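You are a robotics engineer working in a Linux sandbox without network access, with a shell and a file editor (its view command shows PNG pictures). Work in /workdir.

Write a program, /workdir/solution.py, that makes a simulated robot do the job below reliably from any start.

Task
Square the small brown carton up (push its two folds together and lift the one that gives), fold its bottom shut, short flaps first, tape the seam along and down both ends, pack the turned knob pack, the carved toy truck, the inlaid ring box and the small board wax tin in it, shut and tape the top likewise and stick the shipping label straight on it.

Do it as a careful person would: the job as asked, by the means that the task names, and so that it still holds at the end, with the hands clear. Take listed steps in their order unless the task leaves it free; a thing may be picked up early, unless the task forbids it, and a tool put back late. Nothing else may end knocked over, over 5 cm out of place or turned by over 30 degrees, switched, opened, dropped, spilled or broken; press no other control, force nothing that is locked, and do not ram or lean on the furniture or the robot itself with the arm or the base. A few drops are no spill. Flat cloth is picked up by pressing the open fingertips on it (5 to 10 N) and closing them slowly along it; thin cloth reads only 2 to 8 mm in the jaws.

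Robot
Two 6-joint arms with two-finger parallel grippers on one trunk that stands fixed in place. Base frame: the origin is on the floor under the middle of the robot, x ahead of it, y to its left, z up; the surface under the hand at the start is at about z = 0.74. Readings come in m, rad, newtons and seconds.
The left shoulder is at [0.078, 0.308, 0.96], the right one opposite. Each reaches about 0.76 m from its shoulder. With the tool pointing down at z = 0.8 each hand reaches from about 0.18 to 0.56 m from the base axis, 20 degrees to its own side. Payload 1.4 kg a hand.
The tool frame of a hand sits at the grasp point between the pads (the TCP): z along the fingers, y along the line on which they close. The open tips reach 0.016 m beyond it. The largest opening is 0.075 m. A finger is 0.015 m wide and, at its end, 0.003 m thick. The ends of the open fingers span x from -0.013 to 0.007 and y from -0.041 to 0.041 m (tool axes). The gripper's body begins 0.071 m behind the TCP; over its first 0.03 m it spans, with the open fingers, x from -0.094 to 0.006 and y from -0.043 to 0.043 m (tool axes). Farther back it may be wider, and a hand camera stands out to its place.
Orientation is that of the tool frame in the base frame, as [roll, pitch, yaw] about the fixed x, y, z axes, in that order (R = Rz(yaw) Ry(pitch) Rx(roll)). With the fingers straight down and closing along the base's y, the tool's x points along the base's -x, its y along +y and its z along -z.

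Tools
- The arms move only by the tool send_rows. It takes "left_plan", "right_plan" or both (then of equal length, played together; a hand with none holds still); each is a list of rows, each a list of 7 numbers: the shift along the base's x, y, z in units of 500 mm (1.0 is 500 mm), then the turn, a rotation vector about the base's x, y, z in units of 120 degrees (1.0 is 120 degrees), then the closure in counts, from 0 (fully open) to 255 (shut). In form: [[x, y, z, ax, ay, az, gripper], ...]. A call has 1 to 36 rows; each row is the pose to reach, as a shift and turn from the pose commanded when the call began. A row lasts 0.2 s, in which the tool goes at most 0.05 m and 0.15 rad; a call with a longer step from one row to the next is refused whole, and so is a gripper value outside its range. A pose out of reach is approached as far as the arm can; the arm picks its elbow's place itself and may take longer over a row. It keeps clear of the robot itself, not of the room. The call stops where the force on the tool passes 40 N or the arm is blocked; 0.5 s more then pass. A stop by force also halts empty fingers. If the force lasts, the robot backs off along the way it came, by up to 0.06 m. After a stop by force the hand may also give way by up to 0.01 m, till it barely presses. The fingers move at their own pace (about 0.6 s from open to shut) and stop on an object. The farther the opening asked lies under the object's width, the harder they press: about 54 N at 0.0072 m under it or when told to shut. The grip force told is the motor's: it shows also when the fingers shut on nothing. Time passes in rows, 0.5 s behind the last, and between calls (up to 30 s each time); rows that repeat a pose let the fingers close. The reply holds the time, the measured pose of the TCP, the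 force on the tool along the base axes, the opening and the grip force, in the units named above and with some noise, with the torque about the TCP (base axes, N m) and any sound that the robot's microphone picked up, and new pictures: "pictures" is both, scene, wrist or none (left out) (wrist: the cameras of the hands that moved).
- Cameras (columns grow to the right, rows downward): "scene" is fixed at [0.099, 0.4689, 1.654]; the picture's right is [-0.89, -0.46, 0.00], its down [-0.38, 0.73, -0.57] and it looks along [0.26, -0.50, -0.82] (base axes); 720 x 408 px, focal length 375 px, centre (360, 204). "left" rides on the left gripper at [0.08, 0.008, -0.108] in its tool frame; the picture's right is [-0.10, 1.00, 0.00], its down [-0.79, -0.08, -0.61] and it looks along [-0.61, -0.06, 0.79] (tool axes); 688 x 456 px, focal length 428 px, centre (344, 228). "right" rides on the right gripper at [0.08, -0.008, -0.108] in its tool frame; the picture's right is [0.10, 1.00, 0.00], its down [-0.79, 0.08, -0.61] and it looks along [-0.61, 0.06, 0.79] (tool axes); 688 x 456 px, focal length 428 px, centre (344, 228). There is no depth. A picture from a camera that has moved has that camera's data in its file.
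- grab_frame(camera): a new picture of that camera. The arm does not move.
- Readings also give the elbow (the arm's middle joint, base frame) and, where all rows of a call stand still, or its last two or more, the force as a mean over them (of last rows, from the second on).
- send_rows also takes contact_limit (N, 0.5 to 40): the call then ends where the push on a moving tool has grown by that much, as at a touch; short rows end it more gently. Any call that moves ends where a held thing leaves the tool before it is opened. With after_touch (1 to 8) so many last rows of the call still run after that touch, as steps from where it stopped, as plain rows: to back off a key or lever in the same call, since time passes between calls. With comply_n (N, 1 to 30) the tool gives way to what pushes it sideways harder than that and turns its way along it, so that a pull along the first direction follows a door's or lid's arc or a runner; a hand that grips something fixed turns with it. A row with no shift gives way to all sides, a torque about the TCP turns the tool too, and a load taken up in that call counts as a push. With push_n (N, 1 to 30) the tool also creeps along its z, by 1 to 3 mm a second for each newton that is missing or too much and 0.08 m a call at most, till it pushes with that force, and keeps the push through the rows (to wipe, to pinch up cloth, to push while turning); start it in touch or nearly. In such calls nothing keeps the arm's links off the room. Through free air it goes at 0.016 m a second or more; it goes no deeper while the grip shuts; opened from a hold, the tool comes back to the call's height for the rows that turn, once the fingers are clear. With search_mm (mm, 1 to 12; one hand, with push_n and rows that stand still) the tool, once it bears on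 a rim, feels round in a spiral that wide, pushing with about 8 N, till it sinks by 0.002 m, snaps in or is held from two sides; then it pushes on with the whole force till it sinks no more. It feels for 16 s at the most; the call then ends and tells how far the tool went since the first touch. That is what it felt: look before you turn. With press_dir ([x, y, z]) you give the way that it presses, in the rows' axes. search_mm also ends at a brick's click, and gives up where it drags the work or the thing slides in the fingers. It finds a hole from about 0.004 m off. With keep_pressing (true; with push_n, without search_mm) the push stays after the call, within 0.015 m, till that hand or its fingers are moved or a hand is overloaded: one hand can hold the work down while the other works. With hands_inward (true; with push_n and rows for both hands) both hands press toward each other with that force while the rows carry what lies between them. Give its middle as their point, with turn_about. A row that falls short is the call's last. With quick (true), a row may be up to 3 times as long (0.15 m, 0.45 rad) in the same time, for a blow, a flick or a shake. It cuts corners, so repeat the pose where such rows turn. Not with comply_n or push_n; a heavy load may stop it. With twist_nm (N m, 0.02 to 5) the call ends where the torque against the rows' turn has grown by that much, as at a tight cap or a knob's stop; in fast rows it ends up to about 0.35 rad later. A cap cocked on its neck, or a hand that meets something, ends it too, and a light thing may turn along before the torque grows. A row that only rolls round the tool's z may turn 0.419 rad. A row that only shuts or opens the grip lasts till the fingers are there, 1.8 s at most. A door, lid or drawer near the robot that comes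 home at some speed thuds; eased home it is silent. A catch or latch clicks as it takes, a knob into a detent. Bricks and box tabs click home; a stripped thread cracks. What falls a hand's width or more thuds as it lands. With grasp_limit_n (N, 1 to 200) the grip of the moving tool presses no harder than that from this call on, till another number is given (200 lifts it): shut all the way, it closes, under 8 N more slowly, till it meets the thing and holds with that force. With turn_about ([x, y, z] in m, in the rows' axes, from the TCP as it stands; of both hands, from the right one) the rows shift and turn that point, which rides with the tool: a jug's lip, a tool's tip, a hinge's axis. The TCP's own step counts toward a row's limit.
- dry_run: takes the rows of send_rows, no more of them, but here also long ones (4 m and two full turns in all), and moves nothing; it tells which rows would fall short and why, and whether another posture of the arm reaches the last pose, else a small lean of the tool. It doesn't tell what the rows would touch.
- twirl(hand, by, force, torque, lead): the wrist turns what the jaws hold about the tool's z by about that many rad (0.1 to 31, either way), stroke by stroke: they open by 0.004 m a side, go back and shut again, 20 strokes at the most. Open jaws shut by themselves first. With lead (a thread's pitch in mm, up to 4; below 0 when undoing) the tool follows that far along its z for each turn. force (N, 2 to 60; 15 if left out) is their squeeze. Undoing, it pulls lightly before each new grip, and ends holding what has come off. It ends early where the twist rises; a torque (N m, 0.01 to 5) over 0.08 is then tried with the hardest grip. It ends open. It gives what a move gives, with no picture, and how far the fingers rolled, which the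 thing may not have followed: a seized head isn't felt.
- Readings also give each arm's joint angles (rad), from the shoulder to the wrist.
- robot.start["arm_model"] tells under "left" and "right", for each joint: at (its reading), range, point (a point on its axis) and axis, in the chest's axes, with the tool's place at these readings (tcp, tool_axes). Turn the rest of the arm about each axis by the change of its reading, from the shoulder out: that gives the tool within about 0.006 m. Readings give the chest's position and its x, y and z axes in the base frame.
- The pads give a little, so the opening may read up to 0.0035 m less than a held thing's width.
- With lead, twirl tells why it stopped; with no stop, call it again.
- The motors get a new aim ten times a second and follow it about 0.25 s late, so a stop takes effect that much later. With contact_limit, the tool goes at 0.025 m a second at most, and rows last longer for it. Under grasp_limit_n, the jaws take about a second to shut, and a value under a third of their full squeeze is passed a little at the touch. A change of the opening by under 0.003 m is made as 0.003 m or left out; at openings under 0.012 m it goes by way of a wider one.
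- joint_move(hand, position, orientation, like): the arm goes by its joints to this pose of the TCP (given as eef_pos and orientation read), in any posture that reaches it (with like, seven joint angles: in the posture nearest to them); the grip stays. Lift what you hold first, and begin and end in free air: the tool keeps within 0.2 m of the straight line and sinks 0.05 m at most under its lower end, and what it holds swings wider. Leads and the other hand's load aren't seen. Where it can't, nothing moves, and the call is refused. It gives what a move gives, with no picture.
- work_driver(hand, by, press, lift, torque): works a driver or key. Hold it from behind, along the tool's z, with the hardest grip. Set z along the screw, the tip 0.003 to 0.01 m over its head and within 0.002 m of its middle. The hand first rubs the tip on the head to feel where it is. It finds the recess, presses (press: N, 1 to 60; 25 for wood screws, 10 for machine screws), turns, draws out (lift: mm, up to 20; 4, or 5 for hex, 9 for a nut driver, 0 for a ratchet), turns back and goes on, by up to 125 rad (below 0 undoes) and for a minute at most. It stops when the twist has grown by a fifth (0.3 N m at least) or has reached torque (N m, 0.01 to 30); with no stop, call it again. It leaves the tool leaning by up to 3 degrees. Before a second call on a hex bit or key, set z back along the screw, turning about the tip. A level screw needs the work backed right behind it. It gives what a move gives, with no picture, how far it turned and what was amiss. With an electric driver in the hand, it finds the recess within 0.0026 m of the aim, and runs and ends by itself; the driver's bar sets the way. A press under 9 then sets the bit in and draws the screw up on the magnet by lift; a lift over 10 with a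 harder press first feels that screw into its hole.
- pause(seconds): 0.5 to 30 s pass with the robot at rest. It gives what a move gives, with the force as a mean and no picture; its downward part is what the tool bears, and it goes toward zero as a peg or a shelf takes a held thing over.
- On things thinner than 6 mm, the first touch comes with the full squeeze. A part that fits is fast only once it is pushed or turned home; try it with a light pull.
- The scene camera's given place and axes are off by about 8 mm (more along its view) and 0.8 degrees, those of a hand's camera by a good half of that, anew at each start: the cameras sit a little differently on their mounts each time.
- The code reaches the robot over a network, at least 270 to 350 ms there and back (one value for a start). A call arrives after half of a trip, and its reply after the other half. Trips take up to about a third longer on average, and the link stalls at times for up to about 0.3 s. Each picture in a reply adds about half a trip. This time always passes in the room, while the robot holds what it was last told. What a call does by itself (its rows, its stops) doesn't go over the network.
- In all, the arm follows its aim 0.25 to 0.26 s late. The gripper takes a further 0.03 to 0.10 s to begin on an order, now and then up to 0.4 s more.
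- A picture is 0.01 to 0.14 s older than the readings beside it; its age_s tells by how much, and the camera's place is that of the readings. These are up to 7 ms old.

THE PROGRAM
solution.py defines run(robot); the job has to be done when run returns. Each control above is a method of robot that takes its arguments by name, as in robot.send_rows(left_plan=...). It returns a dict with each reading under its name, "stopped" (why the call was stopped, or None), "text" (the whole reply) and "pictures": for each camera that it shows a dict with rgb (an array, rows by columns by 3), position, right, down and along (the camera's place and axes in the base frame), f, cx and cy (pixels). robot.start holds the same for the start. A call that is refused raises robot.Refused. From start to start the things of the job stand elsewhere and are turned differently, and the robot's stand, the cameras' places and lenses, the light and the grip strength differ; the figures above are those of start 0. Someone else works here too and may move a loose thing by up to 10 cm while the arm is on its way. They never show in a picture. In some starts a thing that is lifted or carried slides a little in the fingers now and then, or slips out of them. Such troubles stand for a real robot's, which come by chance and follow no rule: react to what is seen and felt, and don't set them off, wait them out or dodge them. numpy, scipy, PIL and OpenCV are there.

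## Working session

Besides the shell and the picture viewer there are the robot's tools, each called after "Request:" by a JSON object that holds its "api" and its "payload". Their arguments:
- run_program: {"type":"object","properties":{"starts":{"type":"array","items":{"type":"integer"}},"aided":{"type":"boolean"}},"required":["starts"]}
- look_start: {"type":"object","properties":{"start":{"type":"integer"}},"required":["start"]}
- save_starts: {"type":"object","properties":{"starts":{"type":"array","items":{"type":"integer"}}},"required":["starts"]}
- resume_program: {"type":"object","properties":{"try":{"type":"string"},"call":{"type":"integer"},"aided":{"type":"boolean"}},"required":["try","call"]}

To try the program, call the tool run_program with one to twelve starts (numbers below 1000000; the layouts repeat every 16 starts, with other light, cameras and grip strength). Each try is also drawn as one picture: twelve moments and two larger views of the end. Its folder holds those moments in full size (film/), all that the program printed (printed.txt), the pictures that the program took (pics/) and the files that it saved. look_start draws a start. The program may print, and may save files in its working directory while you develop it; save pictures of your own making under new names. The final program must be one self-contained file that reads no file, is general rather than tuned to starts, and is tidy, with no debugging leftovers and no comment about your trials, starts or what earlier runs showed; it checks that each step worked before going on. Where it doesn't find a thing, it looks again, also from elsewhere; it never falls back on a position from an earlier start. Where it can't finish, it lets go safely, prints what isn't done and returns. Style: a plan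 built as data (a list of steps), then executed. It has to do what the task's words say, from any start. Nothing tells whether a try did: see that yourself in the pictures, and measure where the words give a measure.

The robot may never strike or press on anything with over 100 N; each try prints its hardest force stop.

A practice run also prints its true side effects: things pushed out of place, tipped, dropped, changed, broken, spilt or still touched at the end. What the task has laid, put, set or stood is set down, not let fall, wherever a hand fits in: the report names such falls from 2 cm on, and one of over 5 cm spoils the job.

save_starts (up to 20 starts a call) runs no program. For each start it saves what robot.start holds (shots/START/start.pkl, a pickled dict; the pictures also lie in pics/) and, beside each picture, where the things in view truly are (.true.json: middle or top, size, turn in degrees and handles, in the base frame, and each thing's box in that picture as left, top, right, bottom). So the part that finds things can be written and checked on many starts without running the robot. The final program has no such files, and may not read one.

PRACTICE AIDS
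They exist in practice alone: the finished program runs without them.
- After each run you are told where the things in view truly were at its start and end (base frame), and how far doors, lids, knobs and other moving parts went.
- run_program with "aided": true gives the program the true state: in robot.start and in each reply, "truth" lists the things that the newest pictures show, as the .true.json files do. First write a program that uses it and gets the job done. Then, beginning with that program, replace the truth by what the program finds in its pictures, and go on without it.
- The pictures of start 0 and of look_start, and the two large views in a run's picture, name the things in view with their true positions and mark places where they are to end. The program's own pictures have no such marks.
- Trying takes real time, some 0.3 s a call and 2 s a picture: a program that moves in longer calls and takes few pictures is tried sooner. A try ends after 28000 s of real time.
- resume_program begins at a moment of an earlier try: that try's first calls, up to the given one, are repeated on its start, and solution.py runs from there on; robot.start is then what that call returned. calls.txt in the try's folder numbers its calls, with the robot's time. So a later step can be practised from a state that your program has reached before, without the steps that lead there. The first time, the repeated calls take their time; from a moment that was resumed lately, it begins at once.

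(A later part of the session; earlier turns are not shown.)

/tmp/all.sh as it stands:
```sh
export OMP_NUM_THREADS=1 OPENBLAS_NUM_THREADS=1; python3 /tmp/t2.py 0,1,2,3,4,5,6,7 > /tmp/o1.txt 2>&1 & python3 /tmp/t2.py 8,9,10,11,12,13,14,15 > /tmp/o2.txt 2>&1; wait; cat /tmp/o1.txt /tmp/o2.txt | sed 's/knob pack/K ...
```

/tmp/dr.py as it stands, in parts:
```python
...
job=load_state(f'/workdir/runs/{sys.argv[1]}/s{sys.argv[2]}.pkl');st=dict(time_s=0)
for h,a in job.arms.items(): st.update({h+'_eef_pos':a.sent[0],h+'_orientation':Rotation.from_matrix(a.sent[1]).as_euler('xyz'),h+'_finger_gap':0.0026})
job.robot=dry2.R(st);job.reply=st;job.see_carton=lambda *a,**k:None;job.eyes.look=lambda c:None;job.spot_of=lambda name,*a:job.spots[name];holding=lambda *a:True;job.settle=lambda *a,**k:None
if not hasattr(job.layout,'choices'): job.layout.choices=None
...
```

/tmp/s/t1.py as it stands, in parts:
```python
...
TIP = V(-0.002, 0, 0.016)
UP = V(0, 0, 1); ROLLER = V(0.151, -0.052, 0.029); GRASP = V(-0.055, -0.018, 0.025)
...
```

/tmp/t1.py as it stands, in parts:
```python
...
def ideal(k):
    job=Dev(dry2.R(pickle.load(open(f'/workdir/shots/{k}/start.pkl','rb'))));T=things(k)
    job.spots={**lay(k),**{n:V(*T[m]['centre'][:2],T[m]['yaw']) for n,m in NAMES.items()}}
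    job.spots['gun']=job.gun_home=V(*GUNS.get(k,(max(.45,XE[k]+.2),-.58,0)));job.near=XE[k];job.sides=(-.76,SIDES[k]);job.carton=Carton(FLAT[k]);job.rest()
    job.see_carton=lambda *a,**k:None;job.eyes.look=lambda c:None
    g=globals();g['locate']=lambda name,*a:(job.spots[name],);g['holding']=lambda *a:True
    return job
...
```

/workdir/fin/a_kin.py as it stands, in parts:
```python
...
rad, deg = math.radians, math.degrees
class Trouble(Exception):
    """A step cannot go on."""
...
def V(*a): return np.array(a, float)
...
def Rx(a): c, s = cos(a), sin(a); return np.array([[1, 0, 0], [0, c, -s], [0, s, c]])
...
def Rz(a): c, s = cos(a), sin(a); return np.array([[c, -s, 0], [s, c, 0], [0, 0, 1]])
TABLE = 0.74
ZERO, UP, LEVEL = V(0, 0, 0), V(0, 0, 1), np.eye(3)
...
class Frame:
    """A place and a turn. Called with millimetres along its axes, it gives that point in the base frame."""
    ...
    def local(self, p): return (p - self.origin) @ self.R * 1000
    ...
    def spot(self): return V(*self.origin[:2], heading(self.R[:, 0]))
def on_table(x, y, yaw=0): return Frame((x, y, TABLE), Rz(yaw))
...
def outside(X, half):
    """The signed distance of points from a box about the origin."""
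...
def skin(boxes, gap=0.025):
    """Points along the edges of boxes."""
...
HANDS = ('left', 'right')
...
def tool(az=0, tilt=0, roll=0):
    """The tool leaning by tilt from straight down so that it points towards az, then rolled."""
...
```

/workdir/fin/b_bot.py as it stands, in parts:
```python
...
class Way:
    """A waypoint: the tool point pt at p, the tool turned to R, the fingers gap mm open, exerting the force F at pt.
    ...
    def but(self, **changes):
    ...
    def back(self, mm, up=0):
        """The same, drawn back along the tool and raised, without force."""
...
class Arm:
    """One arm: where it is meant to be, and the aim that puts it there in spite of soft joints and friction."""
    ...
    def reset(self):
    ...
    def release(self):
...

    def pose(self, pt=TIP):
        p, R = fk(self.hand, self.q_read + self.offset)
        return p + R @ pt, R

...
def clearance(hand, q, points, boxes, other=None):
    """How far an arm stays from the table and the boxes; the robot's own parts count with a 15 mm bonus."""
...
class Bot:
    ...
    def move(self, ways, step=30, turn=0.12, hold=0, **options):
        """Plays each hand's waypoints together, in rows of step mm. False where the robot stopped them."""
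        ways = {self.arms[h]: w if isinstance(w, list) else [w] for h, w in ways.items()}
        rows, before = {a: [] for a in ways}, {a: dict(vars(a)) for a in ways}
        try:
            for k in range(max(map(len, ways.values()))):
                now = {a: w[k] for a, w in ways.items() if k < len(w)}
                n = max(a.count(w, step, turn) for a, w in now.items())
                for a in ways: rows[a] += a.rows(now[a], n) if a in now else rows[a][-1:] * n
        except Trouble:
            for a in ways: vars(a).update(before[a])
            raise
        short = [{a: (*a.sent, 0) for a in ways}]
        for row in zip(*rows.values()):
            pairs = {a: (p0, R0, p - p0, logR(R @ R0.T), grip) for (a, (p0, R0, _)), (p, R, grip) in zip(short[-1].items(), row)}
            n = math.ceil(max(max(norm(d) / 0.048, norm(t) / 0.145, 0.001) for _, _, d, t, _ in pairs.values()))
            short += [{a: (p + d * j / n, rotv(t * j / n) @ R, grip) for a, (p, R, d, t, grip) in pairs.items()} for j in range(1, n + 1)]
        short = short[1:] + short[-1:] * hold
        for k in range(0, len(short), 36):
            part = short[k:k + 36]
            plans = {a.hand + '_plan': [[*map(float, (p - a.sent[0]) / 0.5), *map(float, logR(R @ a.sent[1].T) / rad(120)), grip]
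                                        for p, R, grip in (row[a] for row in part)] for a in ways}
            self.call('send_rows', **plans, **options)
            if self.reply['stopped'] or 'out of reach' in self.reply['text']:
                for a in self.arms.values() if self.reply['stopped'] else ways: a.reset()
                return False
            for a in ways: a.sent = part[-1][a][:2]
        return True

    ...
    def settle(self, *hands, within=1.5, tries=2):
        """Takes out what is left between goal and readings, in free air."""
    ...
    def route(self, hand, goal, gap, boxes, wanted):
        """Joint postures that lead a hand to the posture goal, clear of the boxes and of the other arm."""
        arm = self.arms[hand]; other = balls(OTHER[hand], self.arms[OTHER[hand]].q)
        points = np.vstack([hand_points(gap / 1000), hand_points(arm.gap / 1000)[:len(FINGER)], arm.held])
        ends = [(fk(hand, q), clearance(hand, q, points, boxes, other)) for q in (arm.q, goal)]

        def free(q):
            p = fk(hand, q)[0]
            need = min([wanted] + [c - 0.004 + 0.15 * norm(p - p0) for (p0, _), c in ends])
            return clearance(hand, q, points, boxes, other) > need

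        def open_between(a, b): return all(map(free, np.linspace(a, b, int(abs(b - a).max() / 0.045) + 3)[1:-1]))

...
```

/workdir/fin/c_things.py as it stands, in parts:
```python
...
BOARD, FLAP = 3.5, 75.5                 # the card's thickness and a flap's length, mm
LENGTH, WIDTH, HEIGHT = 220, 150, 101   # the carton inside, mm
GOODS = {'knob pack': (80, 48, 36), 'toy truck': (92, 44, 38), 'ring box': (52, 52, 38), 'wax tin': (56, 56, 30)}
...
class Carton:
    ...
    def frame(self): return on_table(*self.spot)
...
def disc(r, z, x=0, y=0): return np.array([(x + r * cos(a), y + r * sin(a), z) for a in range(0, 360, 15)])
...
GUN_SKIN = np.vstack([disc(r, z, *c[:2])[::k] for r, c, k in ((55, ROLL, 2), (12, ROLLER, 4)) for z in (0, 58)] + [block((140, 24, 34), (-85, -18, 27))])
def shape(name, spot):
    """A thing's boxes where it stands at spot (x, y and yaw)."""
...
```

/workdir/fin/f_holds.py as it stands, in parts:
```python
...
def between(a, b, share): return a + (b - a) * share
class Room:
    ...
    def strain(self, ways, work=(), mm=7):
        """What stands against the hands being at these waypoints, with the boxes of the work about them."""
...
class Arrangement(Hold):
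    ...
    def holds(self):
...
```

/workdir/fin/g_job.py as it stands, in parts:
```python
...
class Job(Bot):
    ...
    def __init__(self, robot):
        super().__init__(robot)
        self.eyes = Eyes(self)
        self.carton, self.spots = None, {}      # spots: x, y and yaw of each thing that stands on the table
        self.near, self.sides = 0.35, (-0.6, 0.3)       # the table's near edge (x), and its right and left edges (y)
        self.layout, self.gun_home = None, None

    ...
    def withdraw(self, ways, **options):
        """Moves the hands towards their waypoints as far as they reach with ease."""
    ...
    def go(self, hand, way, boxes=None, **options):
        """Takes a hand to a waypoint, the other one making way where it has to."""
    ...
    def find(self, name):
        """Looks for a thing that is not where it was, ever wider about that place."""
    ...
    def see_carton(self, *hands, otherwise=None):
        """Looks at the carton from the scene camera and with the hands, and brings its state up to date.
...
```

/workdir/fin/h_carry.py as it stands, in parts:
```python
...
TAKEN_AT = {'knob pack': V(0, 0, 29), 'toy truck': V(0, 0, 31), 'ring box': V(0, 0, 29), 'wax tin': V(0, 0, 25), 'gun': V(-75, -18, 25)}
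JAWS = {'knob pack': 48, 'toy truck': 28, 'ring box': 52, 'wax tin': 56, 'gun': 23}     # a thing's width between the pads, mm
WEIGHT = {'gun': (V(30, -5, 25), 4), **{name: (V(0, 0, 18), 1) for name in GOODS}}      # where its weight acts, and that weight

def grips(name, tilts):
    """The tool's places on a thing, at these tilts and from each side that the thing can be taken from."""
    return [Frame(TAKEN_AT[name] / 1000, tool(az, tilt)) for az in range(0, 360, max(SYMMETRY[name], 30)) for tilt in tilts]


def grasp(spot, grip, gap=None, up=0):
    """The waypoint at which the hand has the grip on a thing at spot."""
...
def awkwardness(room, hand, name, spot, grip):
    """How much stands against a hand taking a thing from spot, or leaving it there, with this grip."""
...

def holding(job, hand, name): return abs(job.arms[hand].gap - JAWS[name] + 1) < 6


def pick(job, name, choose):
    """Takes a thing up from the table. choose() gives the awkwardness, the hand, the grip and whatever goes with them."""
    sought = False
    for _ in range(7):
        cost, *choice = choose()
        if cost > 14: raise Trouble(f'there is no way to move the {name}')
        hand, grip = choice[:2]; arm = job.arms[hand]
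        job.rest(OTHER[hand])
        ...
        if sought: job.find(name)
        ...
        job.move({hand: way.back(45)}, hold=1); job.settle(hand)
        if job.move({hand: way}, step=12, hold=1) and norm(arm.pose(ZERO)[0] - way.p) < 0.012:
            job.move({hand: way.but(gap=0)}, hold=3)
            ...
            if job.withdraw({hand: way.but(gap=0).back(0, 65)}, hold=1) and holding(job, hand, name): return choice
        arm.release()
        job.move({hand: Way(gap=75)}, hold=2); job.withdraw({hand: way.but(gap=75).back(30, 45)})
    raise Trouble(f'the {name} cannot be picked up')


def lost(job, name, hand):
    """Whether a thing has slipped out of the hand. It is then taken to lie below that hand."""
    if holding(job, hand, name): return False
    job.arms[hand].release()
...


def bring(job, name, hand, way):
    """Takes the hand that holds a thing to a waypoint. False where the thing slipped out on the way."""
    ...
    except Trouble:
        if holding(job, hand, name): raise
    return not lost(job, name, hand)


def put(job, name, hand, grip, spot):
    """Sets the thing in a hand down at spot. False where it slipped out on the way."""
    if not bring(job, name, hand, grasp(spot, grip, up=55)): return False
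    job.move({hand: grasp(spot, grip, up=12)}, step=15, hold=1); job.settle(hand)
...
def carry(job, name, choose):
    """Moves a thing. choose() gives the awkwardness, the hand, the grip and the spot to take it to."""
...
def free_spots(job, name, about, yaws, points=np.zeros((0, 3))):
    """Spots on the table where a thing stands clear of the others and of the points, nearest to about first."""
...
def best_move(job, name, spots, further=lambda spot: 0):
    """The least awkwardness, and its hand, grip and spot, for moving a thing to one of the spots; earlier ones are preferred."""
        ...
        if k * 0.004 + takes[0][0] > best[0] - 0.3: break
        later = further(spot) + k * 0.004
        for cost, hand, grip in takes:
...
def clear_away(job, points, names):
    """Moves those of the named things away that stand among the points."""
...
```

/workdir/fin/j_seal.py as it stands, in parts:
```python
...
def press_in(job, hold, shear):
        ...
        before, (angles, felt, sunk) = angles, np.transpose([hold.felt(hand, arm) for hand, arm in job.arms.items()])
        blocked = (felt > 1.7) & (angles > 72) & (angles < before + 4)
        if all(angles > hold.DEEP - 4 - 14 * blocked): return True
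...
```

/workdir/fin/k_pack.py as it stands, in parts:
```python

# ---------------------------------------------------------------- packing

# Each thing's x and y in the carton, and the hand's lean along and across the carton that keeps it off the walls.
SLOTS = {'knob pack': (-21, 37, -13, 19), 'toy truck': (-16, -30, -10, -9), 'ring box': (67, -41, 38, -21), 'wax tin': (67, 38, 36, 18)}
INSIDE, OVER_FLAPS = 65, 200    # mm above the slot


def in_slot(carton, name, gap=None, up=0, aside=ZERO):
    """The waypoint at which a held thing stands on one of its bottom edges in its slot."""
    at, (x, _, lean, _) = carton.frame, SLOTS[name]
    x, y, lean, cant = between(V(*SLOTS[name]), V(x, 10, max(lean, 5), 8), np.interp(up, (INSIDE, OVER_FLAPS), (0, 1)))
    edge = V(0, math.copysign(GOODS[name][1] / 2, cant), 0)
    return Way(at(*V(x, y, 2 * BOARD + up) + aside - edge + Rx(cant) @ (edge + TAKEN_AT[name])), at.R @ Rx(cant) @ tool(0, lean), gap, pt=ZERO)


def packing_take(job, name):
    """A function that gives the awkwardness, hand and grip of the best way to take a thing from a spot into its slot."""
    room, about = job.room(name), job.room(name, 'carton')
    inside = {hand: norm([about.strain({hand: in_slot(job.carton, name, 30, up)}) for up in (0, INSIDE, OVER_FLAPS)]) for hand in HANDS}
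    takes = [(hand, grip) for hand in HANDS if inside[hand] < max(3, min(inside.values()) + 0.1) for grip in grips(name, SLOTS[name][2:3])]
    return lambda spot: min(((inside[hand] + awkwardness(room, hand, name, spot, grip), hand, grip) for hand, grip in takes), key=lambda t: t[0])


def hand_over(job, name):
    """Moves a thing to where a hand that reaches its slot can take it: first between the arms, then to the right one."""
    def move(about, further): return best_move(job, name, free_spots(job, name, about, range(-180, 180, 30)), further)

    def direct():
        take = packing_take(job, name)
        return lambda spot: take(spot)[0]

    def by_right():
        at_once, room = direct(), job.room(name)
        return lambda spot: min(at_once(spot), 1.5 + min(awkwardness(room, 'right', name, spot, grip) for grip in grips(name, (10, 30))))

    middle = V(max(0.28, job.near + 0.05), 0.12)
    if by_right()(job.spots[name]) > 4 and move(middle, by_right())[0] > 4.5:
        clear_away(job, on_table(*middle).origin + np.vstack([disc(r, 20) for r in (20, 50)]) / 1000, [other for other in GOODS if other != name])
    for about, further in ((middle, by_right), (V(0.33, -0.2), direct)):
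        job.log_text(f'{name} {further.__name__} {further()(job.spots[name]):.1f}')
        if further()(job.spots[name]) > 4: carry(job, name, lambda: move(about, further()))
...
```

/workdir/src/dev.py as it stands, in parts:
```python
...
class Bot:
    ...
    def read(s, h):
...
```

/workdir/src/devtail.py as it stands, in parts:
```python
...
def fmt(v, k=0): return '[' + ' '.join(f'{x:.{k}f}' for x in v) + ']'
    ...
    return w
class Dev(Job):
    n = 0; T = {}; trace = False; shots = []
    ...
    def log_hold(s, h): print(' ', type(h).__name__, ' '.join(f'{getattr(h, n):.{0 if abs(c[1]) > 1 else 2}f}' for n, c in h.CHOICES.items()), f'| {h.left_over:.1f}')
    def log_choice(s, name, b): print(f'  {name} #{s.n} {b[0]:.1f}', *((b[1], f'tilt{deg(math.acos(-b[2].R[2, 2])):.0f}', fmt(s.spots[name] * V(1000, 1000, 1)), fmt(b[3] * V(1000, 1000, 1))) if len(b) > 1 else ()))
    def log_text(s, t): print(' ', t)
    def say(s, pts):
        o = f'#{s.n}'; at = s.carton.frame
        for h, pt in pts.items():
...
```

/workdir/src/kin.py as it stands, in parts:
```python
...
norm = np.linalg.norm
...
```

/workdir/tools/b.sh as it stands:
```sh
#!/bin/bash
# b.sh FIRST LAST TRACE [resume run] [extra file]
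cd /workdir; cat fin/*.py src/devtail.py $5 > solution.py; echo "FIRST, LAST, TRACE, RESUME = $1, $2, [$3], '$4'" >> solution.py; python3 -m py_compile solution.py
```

```bash
cd /workdir; python3 - <<'E'
open('fin/k_pack.py','w').write('''
# ---------------------------------------------------------------- packing

# The hand only just fits into the carton. A slot gives the thing's x and y there, the hand's lean along and across
# the carton that keeps it off the walls, and where on the thing it is held: how far along and how high.
SLOTS = {'knob pack': (-14, 42, -4, 22, 10, 32), 'toy truck': (-9, -18, 0, 2, 5, 34),
         'ring box': (68, 46, 38, 23, 0, 34), 'wax tin': (67, -21, 33, -5, -2, 28)}
INSIDE, OVER_FLAPS = 65, 200    # mm above a slot


def held_at(name): return V(SLOTS[name][4], 0, SLOTS[name][5])


def in_slot(carton, name, gap=None, up=0, aside=ZERO):
    """The waypoint at which a held thing stands on one of its bottom edges in its slot, or up mm on the way there."""
    at, slot = carton.frame, V(*SLOTS[name][:4])
    x, y, lean, cant = between(slot, V(slot[0], 10, max(slot[2], 5), 8), np.interp(up, (INSIDE, OVER_FLAPS), (0, 1)))
    edge = V(0, math.copysign(GOODS[name][1] / 2, cant), 0)
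    return Way(at(*V(x, y, 2 * BOARD + up) + aside - edge + Rx(cant) @ (edge + held_at(name))), at.R @ Rx(cant) @ tool(0, lean), gap, pt=ZERO)


def packing_take(job, name):
    """A function that gives the awkwardness, hand and grip of the best way to take a thing from a spot into its slot."""
    room, about, takes = job.room(name), job.room(name, 'carton'), grips(name, SLOTS[name][2:3], held_at(name))
    inside = {hand: norm([about.strain({hand: in_slot(job.carton, name, 30, up)}) for up in (0, INSIDE, OVER_FLAPS)]) for hand in HANDS}
    hands = [hand for hand in HANDS if inside[hand] < max(3, min(inside.values()) + 0.1)]
    return lambda spot: min(((inside[hand] + awkwardness(room, hand, name, spot, grip), hand, grip) for hand in hands for grip in takes), key=lambda t: t[0])


def hand_over(job, name):
    """Moves a thing to where a hand that reaches its slot can take it: first between the arms, then to the right one."""
    def move(about, further): return best_move(job, name, free_spots(job, name, about, range(-180, 180, 30)), further)

    def direct():
        take = packing_take(job, name)
        return lambda spot: take(spot)[0]

    def by_right():
        at_once, room = direct(), job.room(name)
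        return lambda spot: min(at_once(spot), 2.5 + min(awkwardness(room, 'right', name, spot, grip) for grip in grips(name, (10, 30))))

    middle = V(max(0.28, job.near + 0.05), 0.12)
    if by_right()(job.spots[name]) > 4.5 and move(middle, by_right())[0] > 5.5:
        clear_away(job, on_table(*middle).origin + np.vstack([disc(r, 20) for r in (20, 50)]) / 1000, [other for other in GOODS if other != name])
    for about, further in ((middle, by_right), (V(0.33, -0.2), direct)):
        job.log_text(f'{name} {further.__name__} {further()(job.spots[name]):.1f}')
        if further()(job.spots[name]) > 4.5: carry(job, name, lambda: move(about, further()))


def lower_in(job, name, hand):
    """Lowers the thing in a hand into its slot and lets it go. Where it meets something, it tries beside that."""
    arm, outward = job.arms[hand], np.sign(V(*SLOTS[name][:2], 0))
    def way(*step): return in_slot(job.carton, name, *step)

    for aside in (ZERO, outward * 6, outward * V(-6, -6, 0), outward * V(-6, 6, 0)):
        job.move({hand: way(None, OVER_FLAPS, aside)}, step=20, hold=1); job.settle(hand)
        job.move({hand: way(None, INSIDE, aside)}, step=12, hold=1); job.settle(hand)
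        job.move({hand: way(None, 3, aside)}, step=6, hold=1)
        job.log_text(f'{name} miss {fmt(job.carton.frame.local(arm.pose(ZERO)[0]) - job.carton.frame.local(way(None, 3, aside).p))}')
        if arm.pose(ZERO)[0][2] < way(None, 15).p[2] or not arm.holds(): break
    arm.release()
    job.move({hand: way(None, -2, aside)}, step=4, hold=1)
    job.move({hand: way(min(arm.gap + 10, 75), 0, aside)}, hold=3)
    job.move({hand: [way(None, INSIDE, aside), way(None, OVER_FLAPS)]}, step=14)


def fell_in(job, name):
    """Looks for a thing that has slipped out of the hand, and tells whether it lies in the carton."""
    def off_opening(): return outside(job.carton.frame.local(on_table(*job.spots[name]).origin)[:2], V(LENGTH, WIDTH) / 2)
    try:
        job.find(name)
    except Trouble:
        if off_opening() < 60: return True
        raise
    return off_opening() < 0


def pack(job, name):
    for _ in range(4):
        hand_over(job, name)
        hand, _ = pick(job, name, lambda: packing_take(job, name)(job.spots[name]))
        kept = bring(job, name, hand, in_slot(job.carton, name, None, OVER_FLAPS))
        if kept: lower_in(job, name, hand)
        if kept or fell_in(job, name):
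            del job.spots[name]
            return job.see_carton(hand)
    raise Trouble(f'the {name} keeps slipping')
''')
s=open('fin/h_carry.py').read()
s=s.replace('''def grips(name, tilts):
    """The tool's places on a thing, at these tilts and from each side that the thing can be taken from."""
    return [Frame(TAKEN_AT[name] / 1000, tool(az, tilt)) for''','''def grips(name, tilts, point=None):
    """The tool's places on a thing, at these tilts and from each side that the thing can be taken from."""
    point = TAKEN_AT[name] if point is None else point
    return [Frame(Rz(az) @ point / 1000, tool(az, tilt)) for''')
s=s.replace('''def holding(job, hand, name): return abs(job.arms[hand].gap - JAWS[name] + 1) < 6


''','')
a=s.index("        if job.move({hand: way}, step=12");b=s.index("        arm.release()\n        job.move({hand: Way(gap=75)}")
s=s[:a]+'''        if job.move({hand: [way.back(k) for k in (34, 23, 13, 8, 4, 0)]}, hold=1) and norm(arm.pose(ZERO)[0] - way.p) < 0.012:
            job.move({hand: way.but(gap=0)}, hold=3)
        if arm.opening == 0 and (abs(arm.gap - JAWS[name]) < 7 if name == 'gun' else arm.gap > 20):
            arm.load = grip.local(WEIGHT[name][0] / 1000) / 1000, WEIGHT[name][1]
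            arm.held = grip.local(GUN_SKIN / 1000 if name == 'gun' else skin(shape(name, ZERO)) - UP * TABLE) / 1000
            if job.withdraw({hand: way.but(gap=0).back(0, 55)}, hold=1) and arm.holds(): return choice
'''+s[b:]
s=s.replace("    if holding(job, hand, name): return False","    if job.arms[hand].holds(): return False").replace("        if holding(job, hand, name): raise","        if job.arms[hand].holds(): raise")
s=s.replace("grasp(spot, grip, up=55)","grasp(spot, grip, up=45)")
s=s.replace("        later = further(spot) + k * 0.004","        later = further(spot) + k * 0.004 + 3 * math.exp((job.near - spot[0]) / 0.03)")
open('fin/h_carry.py','w').write(s)
s=open('fin/b_bot.py').read()
s=s.replace('''    def pose(self, pt=TIP):''','''    def holds(self): return self.load is not None and self.gap > 10

    def pose(self, pt=TIP):''')
s=s.replace('''                for a in self.arms.values() if self.reply['stopped'] else ways: a.reset()
''','''                for a in self.arms.values() if self.reply['stopped'] else ways: a.reset()
                for a in ways:
                    if f'({a.hand} hand): the held thing left' in (self.reply['stopped'] or ''): a.release()
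''')
s=s.replace('''        self.rng, self.heard = np.random.default_rng(0), \'\'''','''        self.rng, self.heard = np.random.default_rng(0), \'\'
        self.near, self.sides = 0.35, (-0.6, 0.3)       # the table's near edge (x), and its right and left edges (y)''')
s=s.replace('''            return clearance(hand, q, points, boxes, other) > need
''','''            over_table = not arm.load or p[0] > min(self.near + 0.06, *(p0[0] - 0.01 for (p0, _), _ in ends))
            return over_table and clearance(hand, q, points, boxes, other) > need
''')
s=s.replace('clear of the boxes and of the other arm."""','clear of the boxes and of the other arm.\n\n        What the hand holds stays over the table.\n        """')
open('fin/b_bot.py','w').write(s)
s=open('fin/g_job.py').read()
s=s.replace('''        self.near, self.sides = 0.35, (-0.6, 0.3)       # the table's near edge (x), and its right and left edges (y)
''','');open('fin/g_job.py','w').write(s)
s=open('/tmp/t1.py').read().replace("g['holding']=lambda *a:True","T0=Arm.take;Arm.take=lambda s,r:(T0(s,r),setattr(s,'gap',25))[0]");open('/tmp/t1.py','w').write(s)
s=open('tools/dr.py').read().replace("holding=lambda *a:True;","T1=Arm.take;Arm.take=lambda s,r:(T1(s,r),setattr(s,'gap',25))[0];");open('tools/dr.py','w').write(s)
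E
sed -i 's/s\/. by_right.\*\/\/;/s\/. by_right.*\/\/;s\/ -\\?[0-9]*\\]\/]\/;/' /tmp/all.sh; sed -i 's/| tr -d/| uniq | tr -d/' /tmp/all.sh; sed -i "s/| uniq/| grep -v '^ *\$' | uniq/" /tmp/all.sh; rm /tmp/lay*.pkl; bash /tmp/all.sh
```

```text
== 0 layout [416 -86 -40] [444 -70 -82] [453 -68 -91] [0.4] W 0.2 l0 [317 140 -37] T 5.0 l40 [557 180 97] R 0.1 l10 [337 240 -13] K 5.8 l0 [417 180 -150] W 0.1 l20 [417 120 -82] K 2.9 l0 [317 120 -120] K d 50.0 K 0.7 r10 [317 -240 120] T 1.3 l30 [277 80 90] T d 0.0 R d 0.1 W 0.6 l0 [297 120 -90] W d 0.1 cpu 44 t 411
== 1 layout [417 -151 -40] [413 -191 -80] [427 -178 -93] [24.6 0.5] gun 0.0 r10 [475 -640 -20] K 2.7 l20 [375 140 -120] K d 50.0 K 1.2 r20 [275 -280 -90] T 0.1 l0 [275 120 150] T d 0.0 R 1.6 l40 [275 140 0] R d 0.1 W d 2.7 cpu 49 t 321
== 2 layout [415 -94 -41] [420 -93 -84] [428 -98 -93] [0.3] T 0.1 l20 [492 120 2] W 0.3 l0 [372 100 116] R 0.1 l30 [512 200 90] gun 0.1 r20 [492 -640 0] K 3.1 l0 [352 200 -120] K d 50.0 K 0.7 r30 [372 -280 150] T 3.4 l10 [352 200 -120] T d 50.0 T 0.6 r30 [372 -280 150] R 0.4 l0 [372 200 -120] R d 0.1 W 0.7 l20 [372 140 90] W d 0.1 cpu 45 t 487
== 3 layout [409 -154 -37] [373 -137 -65] [372 -134 -81] [31.8 2.3 6.5] R 2.3 l30 [381 60 -19] T 0.1 l10 [261 40 30] gun 0.9 r10 [361 -700 0] K 6.3 l10 [381 180 -120] W 0.1 l0 [281 240 -17] T 0.2 r10 [261 0 30] K 5.0 l10 [301 120 150] K d 1.2 T d 0.2 R d 2.9 W d 0.1 cpu 37 t 330
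== 4 layout [440 -98 -40] [457 -83 -80] [460 -77 -91] [0.3] K 0.0 l10 [500 160 6] R 1.5 l40 [600 180 129] T 0.3 l10 [420 220 13] W 0.5 l10 [400 120 106] K 12.3 l10 [500 100 -120] W 0.2 l20 [520 80 106] K 3.2 l10 [400 120 0] K d 50.0 K 0.6 r30 [420 -300 -30] T 3.0 l0 [420 140 30] T d 50.0 T 0.5 r30 [420 -300 -30] R 0.7 l30 [420 120 -180] R d 0.1 W 0.6 l20 [420 120 -180] W d 0.1 cpu 50 t 493
== 5 layout [413 -75 -42] [406 -109 -86] [391 -100 -88] [1.4] W 0.2 l0 [259 80 174] R 0.1 l20 [459 200 95] K 3.2 l30 [279 220 -90] K d 50.0 K 0.5 r30 [299 -220 -90] T d 50.0 T 0.5 r30 [299 -220 -90] R 0.3 l20 [319 160 -120] R d 0.1 W d 6.8 W 0.6 r0 [319 -220 60] cpu 34 t 398
== 6 layout [416 -122 -39] [418 -146 -83] [432 -109 -93] [1.2] K 3.6 l20 [277 160 90] K d 50.0 K 0.7 r20 [317 -280 -30] T 2.8 l0 [337 180 30] T d 50.0 T 0.6 r30 [337 -280 -30] R 0.4 l0 [337 180 -120] R d 0.1 W d 3.4 cpu 29 t 331
== 7 layout [415 -94 -41] [421 -93 -84] [428 -98 -93] [0.3] R 0.0 l0 [475 120 -75] W 0.2 l0 [355 100 -132] K 4.4 l20 [335 220 60] K d 50.0 K 1.3 r40 [395 -300 -30] T 4.1 l0 [335 220 -120] T d 50.0 T 0.9 r40 [395 -300 150] R 0.3 l10 [395 180 -150] R d 0.1 W 0.8 l20 [375 140 -150] W d 0.1 cpu 42 t 413
== 8 layout [415 -94 -41] [420 -93 -84] [428 -98 -93] [0.4] K 0.1 l20 [475 220 -153] W 0.3 l0 [375 260 -174] K 9.3 l10 [475 100 -180] T 0.1 l20 [455 100 -110] K 3.0 l10 [375 160 -150] K d 50.0 K 0.7 r30 [375 -280 150] T 3.0 l20 [375 120 0] T d 50.0 T 0.5 r30 [375 -280 -30] R 0.9 l20 [395 160 -150] R d 0.1 W 0.6 l0 [375 140 -180] W d 0.1 cpu 45 t 439
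== 9 layout [415 -89 -41] [433 -76 -83] [433 -71 -90] [0.3] gun 0.0 r10 [481 -560 20] K 1.5 l20 [281 60 60] K d 0.9 T 0.9 l30 [281 80 -90] T d 0.0 R 0.9 l0 [321 140 -120] R d 0.1 W 0.5 l20 [301 120 -180] W d 0.1 cpu 40 t 332
== 10 layout [414 -105 -42] [409 -107 -85] [385 -112 -89] [0.3] K 0.4 l20 [525 200 -55] gun 0.0 r0 [405 -520 -20] K 1.3 l20 [265 60 -90] K d 0.0 T d 50.0 T 0.8 r30 [345 -280 150] R 0.6 l0 [305 120 -120] R d 0.2 W 0.5 l0 [305 120 -120] W d 0.1 cpu 37 t 352
== 11 layout [417 -142 -38] [418 -141 -73] [419 -137 -87] [4.2 0.8] R 0.0 r0 [355 40 8] gun 0.1 r20 [495 -640 0] K 1.1 l0 [275 120 150] K d 0.0 T 0.3 l0 [275 120 -30] T d 0.0 R 1.1 l40 [255 120 0] R d 0.1 W 0.3 l20 [295 120 -180] W d 0.1 cpu 34 t 348
== 12 layout [417 -103 -40] [430 -112 -82] [429 -112 -92] [0.3] gun 0.0 r10 [470 -620 -20] K 1.4 l10 [250 120 0] K d 0.8 T d 50.0 T 2.1 r30 [290 -240 90] R 1.8 l30 [310 120 -120] R d 0.1 W 0.5 l0 [290 120 -150] W d 0.3 cpu 46 t 325
== 13 layout [416 -151 -40] [430 -186 -84] [427 -180 -93] [3.4 0.4] gun 0.0 r10 [479 -660 -20] K 2.7 l0 [419 140 30] K d 50.0 K 1.3 r30 [339 -320 -30] T 2.7 l0 [319 160 -120] T d 50.0 T 0.8 r20 [259 -260 -90] R 1.5 l40 [279 160 -180] R d 0.1 W d 0.1 cpu 43 t 352
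== 14 layout [421 -124 -38] [435 -115 -80] [431 -111 -91] [2.9 0.4] K 0.5 l40 [275 20 90] K d 0.0 T 1.8 l20 [235 20 60] T d 0.6 R 0.4 l10 [335 180 -120] R d 0.1 W d 0.1 cpu 46 t 281
== 15 layout [415 -92 -41] [427 -91 -83] [428 -95 -93] [0.4] R 0.3 l30 [455 160 -190] K 1.9 l30 [275 60 90] K d 0.0 T 0.8 l20 [275 80 90] T d 0.0 R 0.8 l10 [315 140 -120] R d 0.1 W 0.3 l0 [295 120 -180] W d 0.1 cpu 41 t 341
```

```bash
cd /workdir; python3 - <<'E'
s=open('fin/j_seal.py').read()
s=s.replace("        blocked = (felt > 1.7)","        job.log_fold(angles, felt, sunk)\n        blocked = (felt > 1.7)")
open('fin/j_seal.py','w').write(s)
s=open('src/devtail.py').read()
s=s.replace("    def log_text(","""    def log_fold(s, a, f, k):
        if FOLDS and a.max() > 60: print(' ', fmt(a), fmt(f, 1), fmt(k), *[f"{t['now']:.0f}" for n, t in sorted(s.T.items()) if 'now' in t and 'flap' in n and 8 < t['now'] and abs(t['now'] - 90) > .35], end=';')
    def log_text(""").replace("class Dev(Job):","FOLDS = False\nclass Dev(Job):")
s=s.replace("    def log_text(s, t): print(' ', t)","    def log_text(s, t): 'by_right' in t or 'direct' in t or print(' ', t)")
s=s.replace("    def log_choice(s, name, b): print(f'  {name} #{s.n} {b[0]:.1f}', *((b[1], f'tilt{deg(math.acos(-b[2].R[2, 2])):.0f}', fmt(s.spots[name] * V(1000, 1000, 1)), fmt(b[3] * V(1000, 1000, 1))) if len(b) > 1 else ()))",
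"    def log_choice(s, name, b):\n        t = f'  {name[:4]} #{s.n} {b[0]:.1f} ' + (f'{b[1][0]}{deg(math.acos(-b[2].R[2, 2])):.0f}' + fmt(s.spots[name] * V(1000, 1000, 1)) + fmt(b[3] * V(1000, 1000, 1)) if len(b) > 1 else '')\n        if t != getattr(s, 'said', ''): print(t)\n        s.said = t")
open('src/devtail.py','w').write(s)
E
echo "FOLDS=True" > /tmp/e2.py; tools/b.sh 13 18 "" 085_start0 /tmp/e2.py; cp -r fin bak/fin_1130
```

```text
(no output)
```

Request:
{"api": "resume_program", "payload": {"try": "085_start0", "call": 519, "aided": true}}

```text
start 0: the program ran to its end; ended at 1275 s after 55 calls; force stops 0; side effects: none; picture: runs/090_start0/film.png
truly, at the start (base frame, m): small brown carton middle [0.506, -0.221, 0.742], turned -89.0 degrees; turned knob pack middle [0.447, 0.208, 0.758], turned -175.0 degrees; small brown carton inside top [0.461, -0.222, 0.818], turned -89.0 degrees; carved toy truck middle [0.492, 0.017, 0.759], turned 97.0 degrees; inlaid ring box middle [0.363, -0.055, 0.759], turned -13.0 degrees; small board wax tin middle [0.323, 0.085, 0.755], turned -37.0 degrees; shipping label middle [0.594, 0.043, 0.815], turned -102.0 degrees; small brown carton left bottom flap middle [0.42, -0.188, 0.748], turned to 0.0 degrees (shut 90.0, open 0.0); small brown carton front bottom flap middle [0.417, -0.223, 0.742], turned to 0.0 degrees (shut 90.0, open 0.0); small brown carton left wall middle [0.505, -0.186, 0.748], turned to 2.0 degrees (shut 90.0, open 0.0); small brown carton back bottom flap middle [0.42, -0.373, 0.751], turned to 0.0 degrees (shut 90.0, open 0.0); small brown carton back wall middle [0.509, -0.371, 0.751], turned to 178.0 degrees (shut 90.0, open 0.0); small brown carton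 left top flap middle [0.59, -0.184, 0.748], turned to 0.0 degrees (shut 90.0, open 0.0); small brown carton front top flap middle [0.595, -0.219, 0.742], turned to 0.0 degrees (shut 90.0, open 0.0); small brown carton back top flap middle [0.598, -0.369, 0.751], turned to 0.0 degrees (shut 90.0, open 0.0); label feeder middle [0.619, 0.038, 0.777], turned -102.0 degrees
truly, at the end (base frame, m): small brown carton middle [0.467, -0.029, 0.792], turned -37.0 degrees; turned knob pack middle [0.34, 0.091, 0.758], turned 88.0 degrees; carved toy truck middle [0.557, 0.187, 0.759], turned 96.0 degrees; inlaid ring box middle [0.336, 0.217, 0.759], turned -12.0 degrees; small board wax tin middle [0.414, 0.114, 0.755], turned -83.0 degrees; shipping label middle [0.594, 0.043, 0.815], turned -102.0 degrees; small brown carton left top flap middle [0.331, -0.023, 0.877], turned to 0.0 degrees (shut 90.0, open 0.0); small brown carton left wall middle [0.331, -0.023, 0.792], turned to 89.9 degrees (shut 90.0, open 0.0); small brown carton front top flap middle [0.468, -0.027, 0.881], turned to -3.6 degrees (shut 90.0, open 0.0); small brown carton back top flap middle [0.375, -0.151, 0.881], turned to 0.8 degrees (shut 90.0, open 0.0); small brown carton back wall middle [0.375, -0.152, 0.792], turned to 90.1 degrees (shut 90.0, open 0.0); small brown carton front bottom flap middle [0.444, -0.059, 0.742], turned to 90.3 degrees (shut 90.0, open 0.0); small brown carton right bottom flap middle [0.48, -0.134, 0.746], turned to 89.9 degrees (shut 90.0, open 0.0); small brown carton right top flap middle [0.511, -0.157, 0.877], turned to -0.0 degrees (shut 90.0, open 0.0); small brown carton right wall middle [0.511, -0.157, 0.792], turned to 89.9 degrees (shut 90.0, open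 0.0); label feeder middle [0.619, 0.038, 0.777], turned -102.0 degrees
truly, parts that move: small brown carton left bottom flap turns from 90 (shut) to 0 (open) degrees: 0 at the start, 0 to 89.9 on the way, 89.9 at the end; small brown carton front bottom flap turns from 90 (shut) to 0 (open) degrees: 0 at the start, 0 to 90.3 on the way, 90.3 at the end; small brown carton left wall turns from 90 (shut) to 0 (open) degrees: 2 at the start, 2 to 89.9 on the way, 89.9 at the end; small brown carton back bottom flap turns from 90 (shut) to 0 (open) degrees: 0 at the start, 0 to 90.1 on the way, 90.1 at the end; small brown carton back wall turns from 90 (shut) to 0 (open) degrees: 178 at the start, 90.1 to 178 on the way, 90.1 at the end; small brown carton left top flap turns from 90 (shut) to 0 (open) degrees: 0 at the start, 0 to 0 on the way, 0 at the end; small brown carton front top flap turns from 90 (shut) to 0 (open) degrees: 0 at the start, -3.6 to 0 on the way, -3.6 at the end; small brown carton back top flap turns from 90 (shut) to 0 (open) degrees: 0 at the start, 0 to 0.8 on the way, 0.8 at the end
  knob #519 5.9 l0[445 213 -172][437 160 -150]
  ring #519 0.1 l0[337 180 -101][337 220 -101]
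  wax  #536 0.2 l30[325 87 -156][417 120 -201]
  knob #550 2.2 l30[445 213 -172][277 60 90]
FAILED 13 knob pack #574: there is no way to move the knob pack
```

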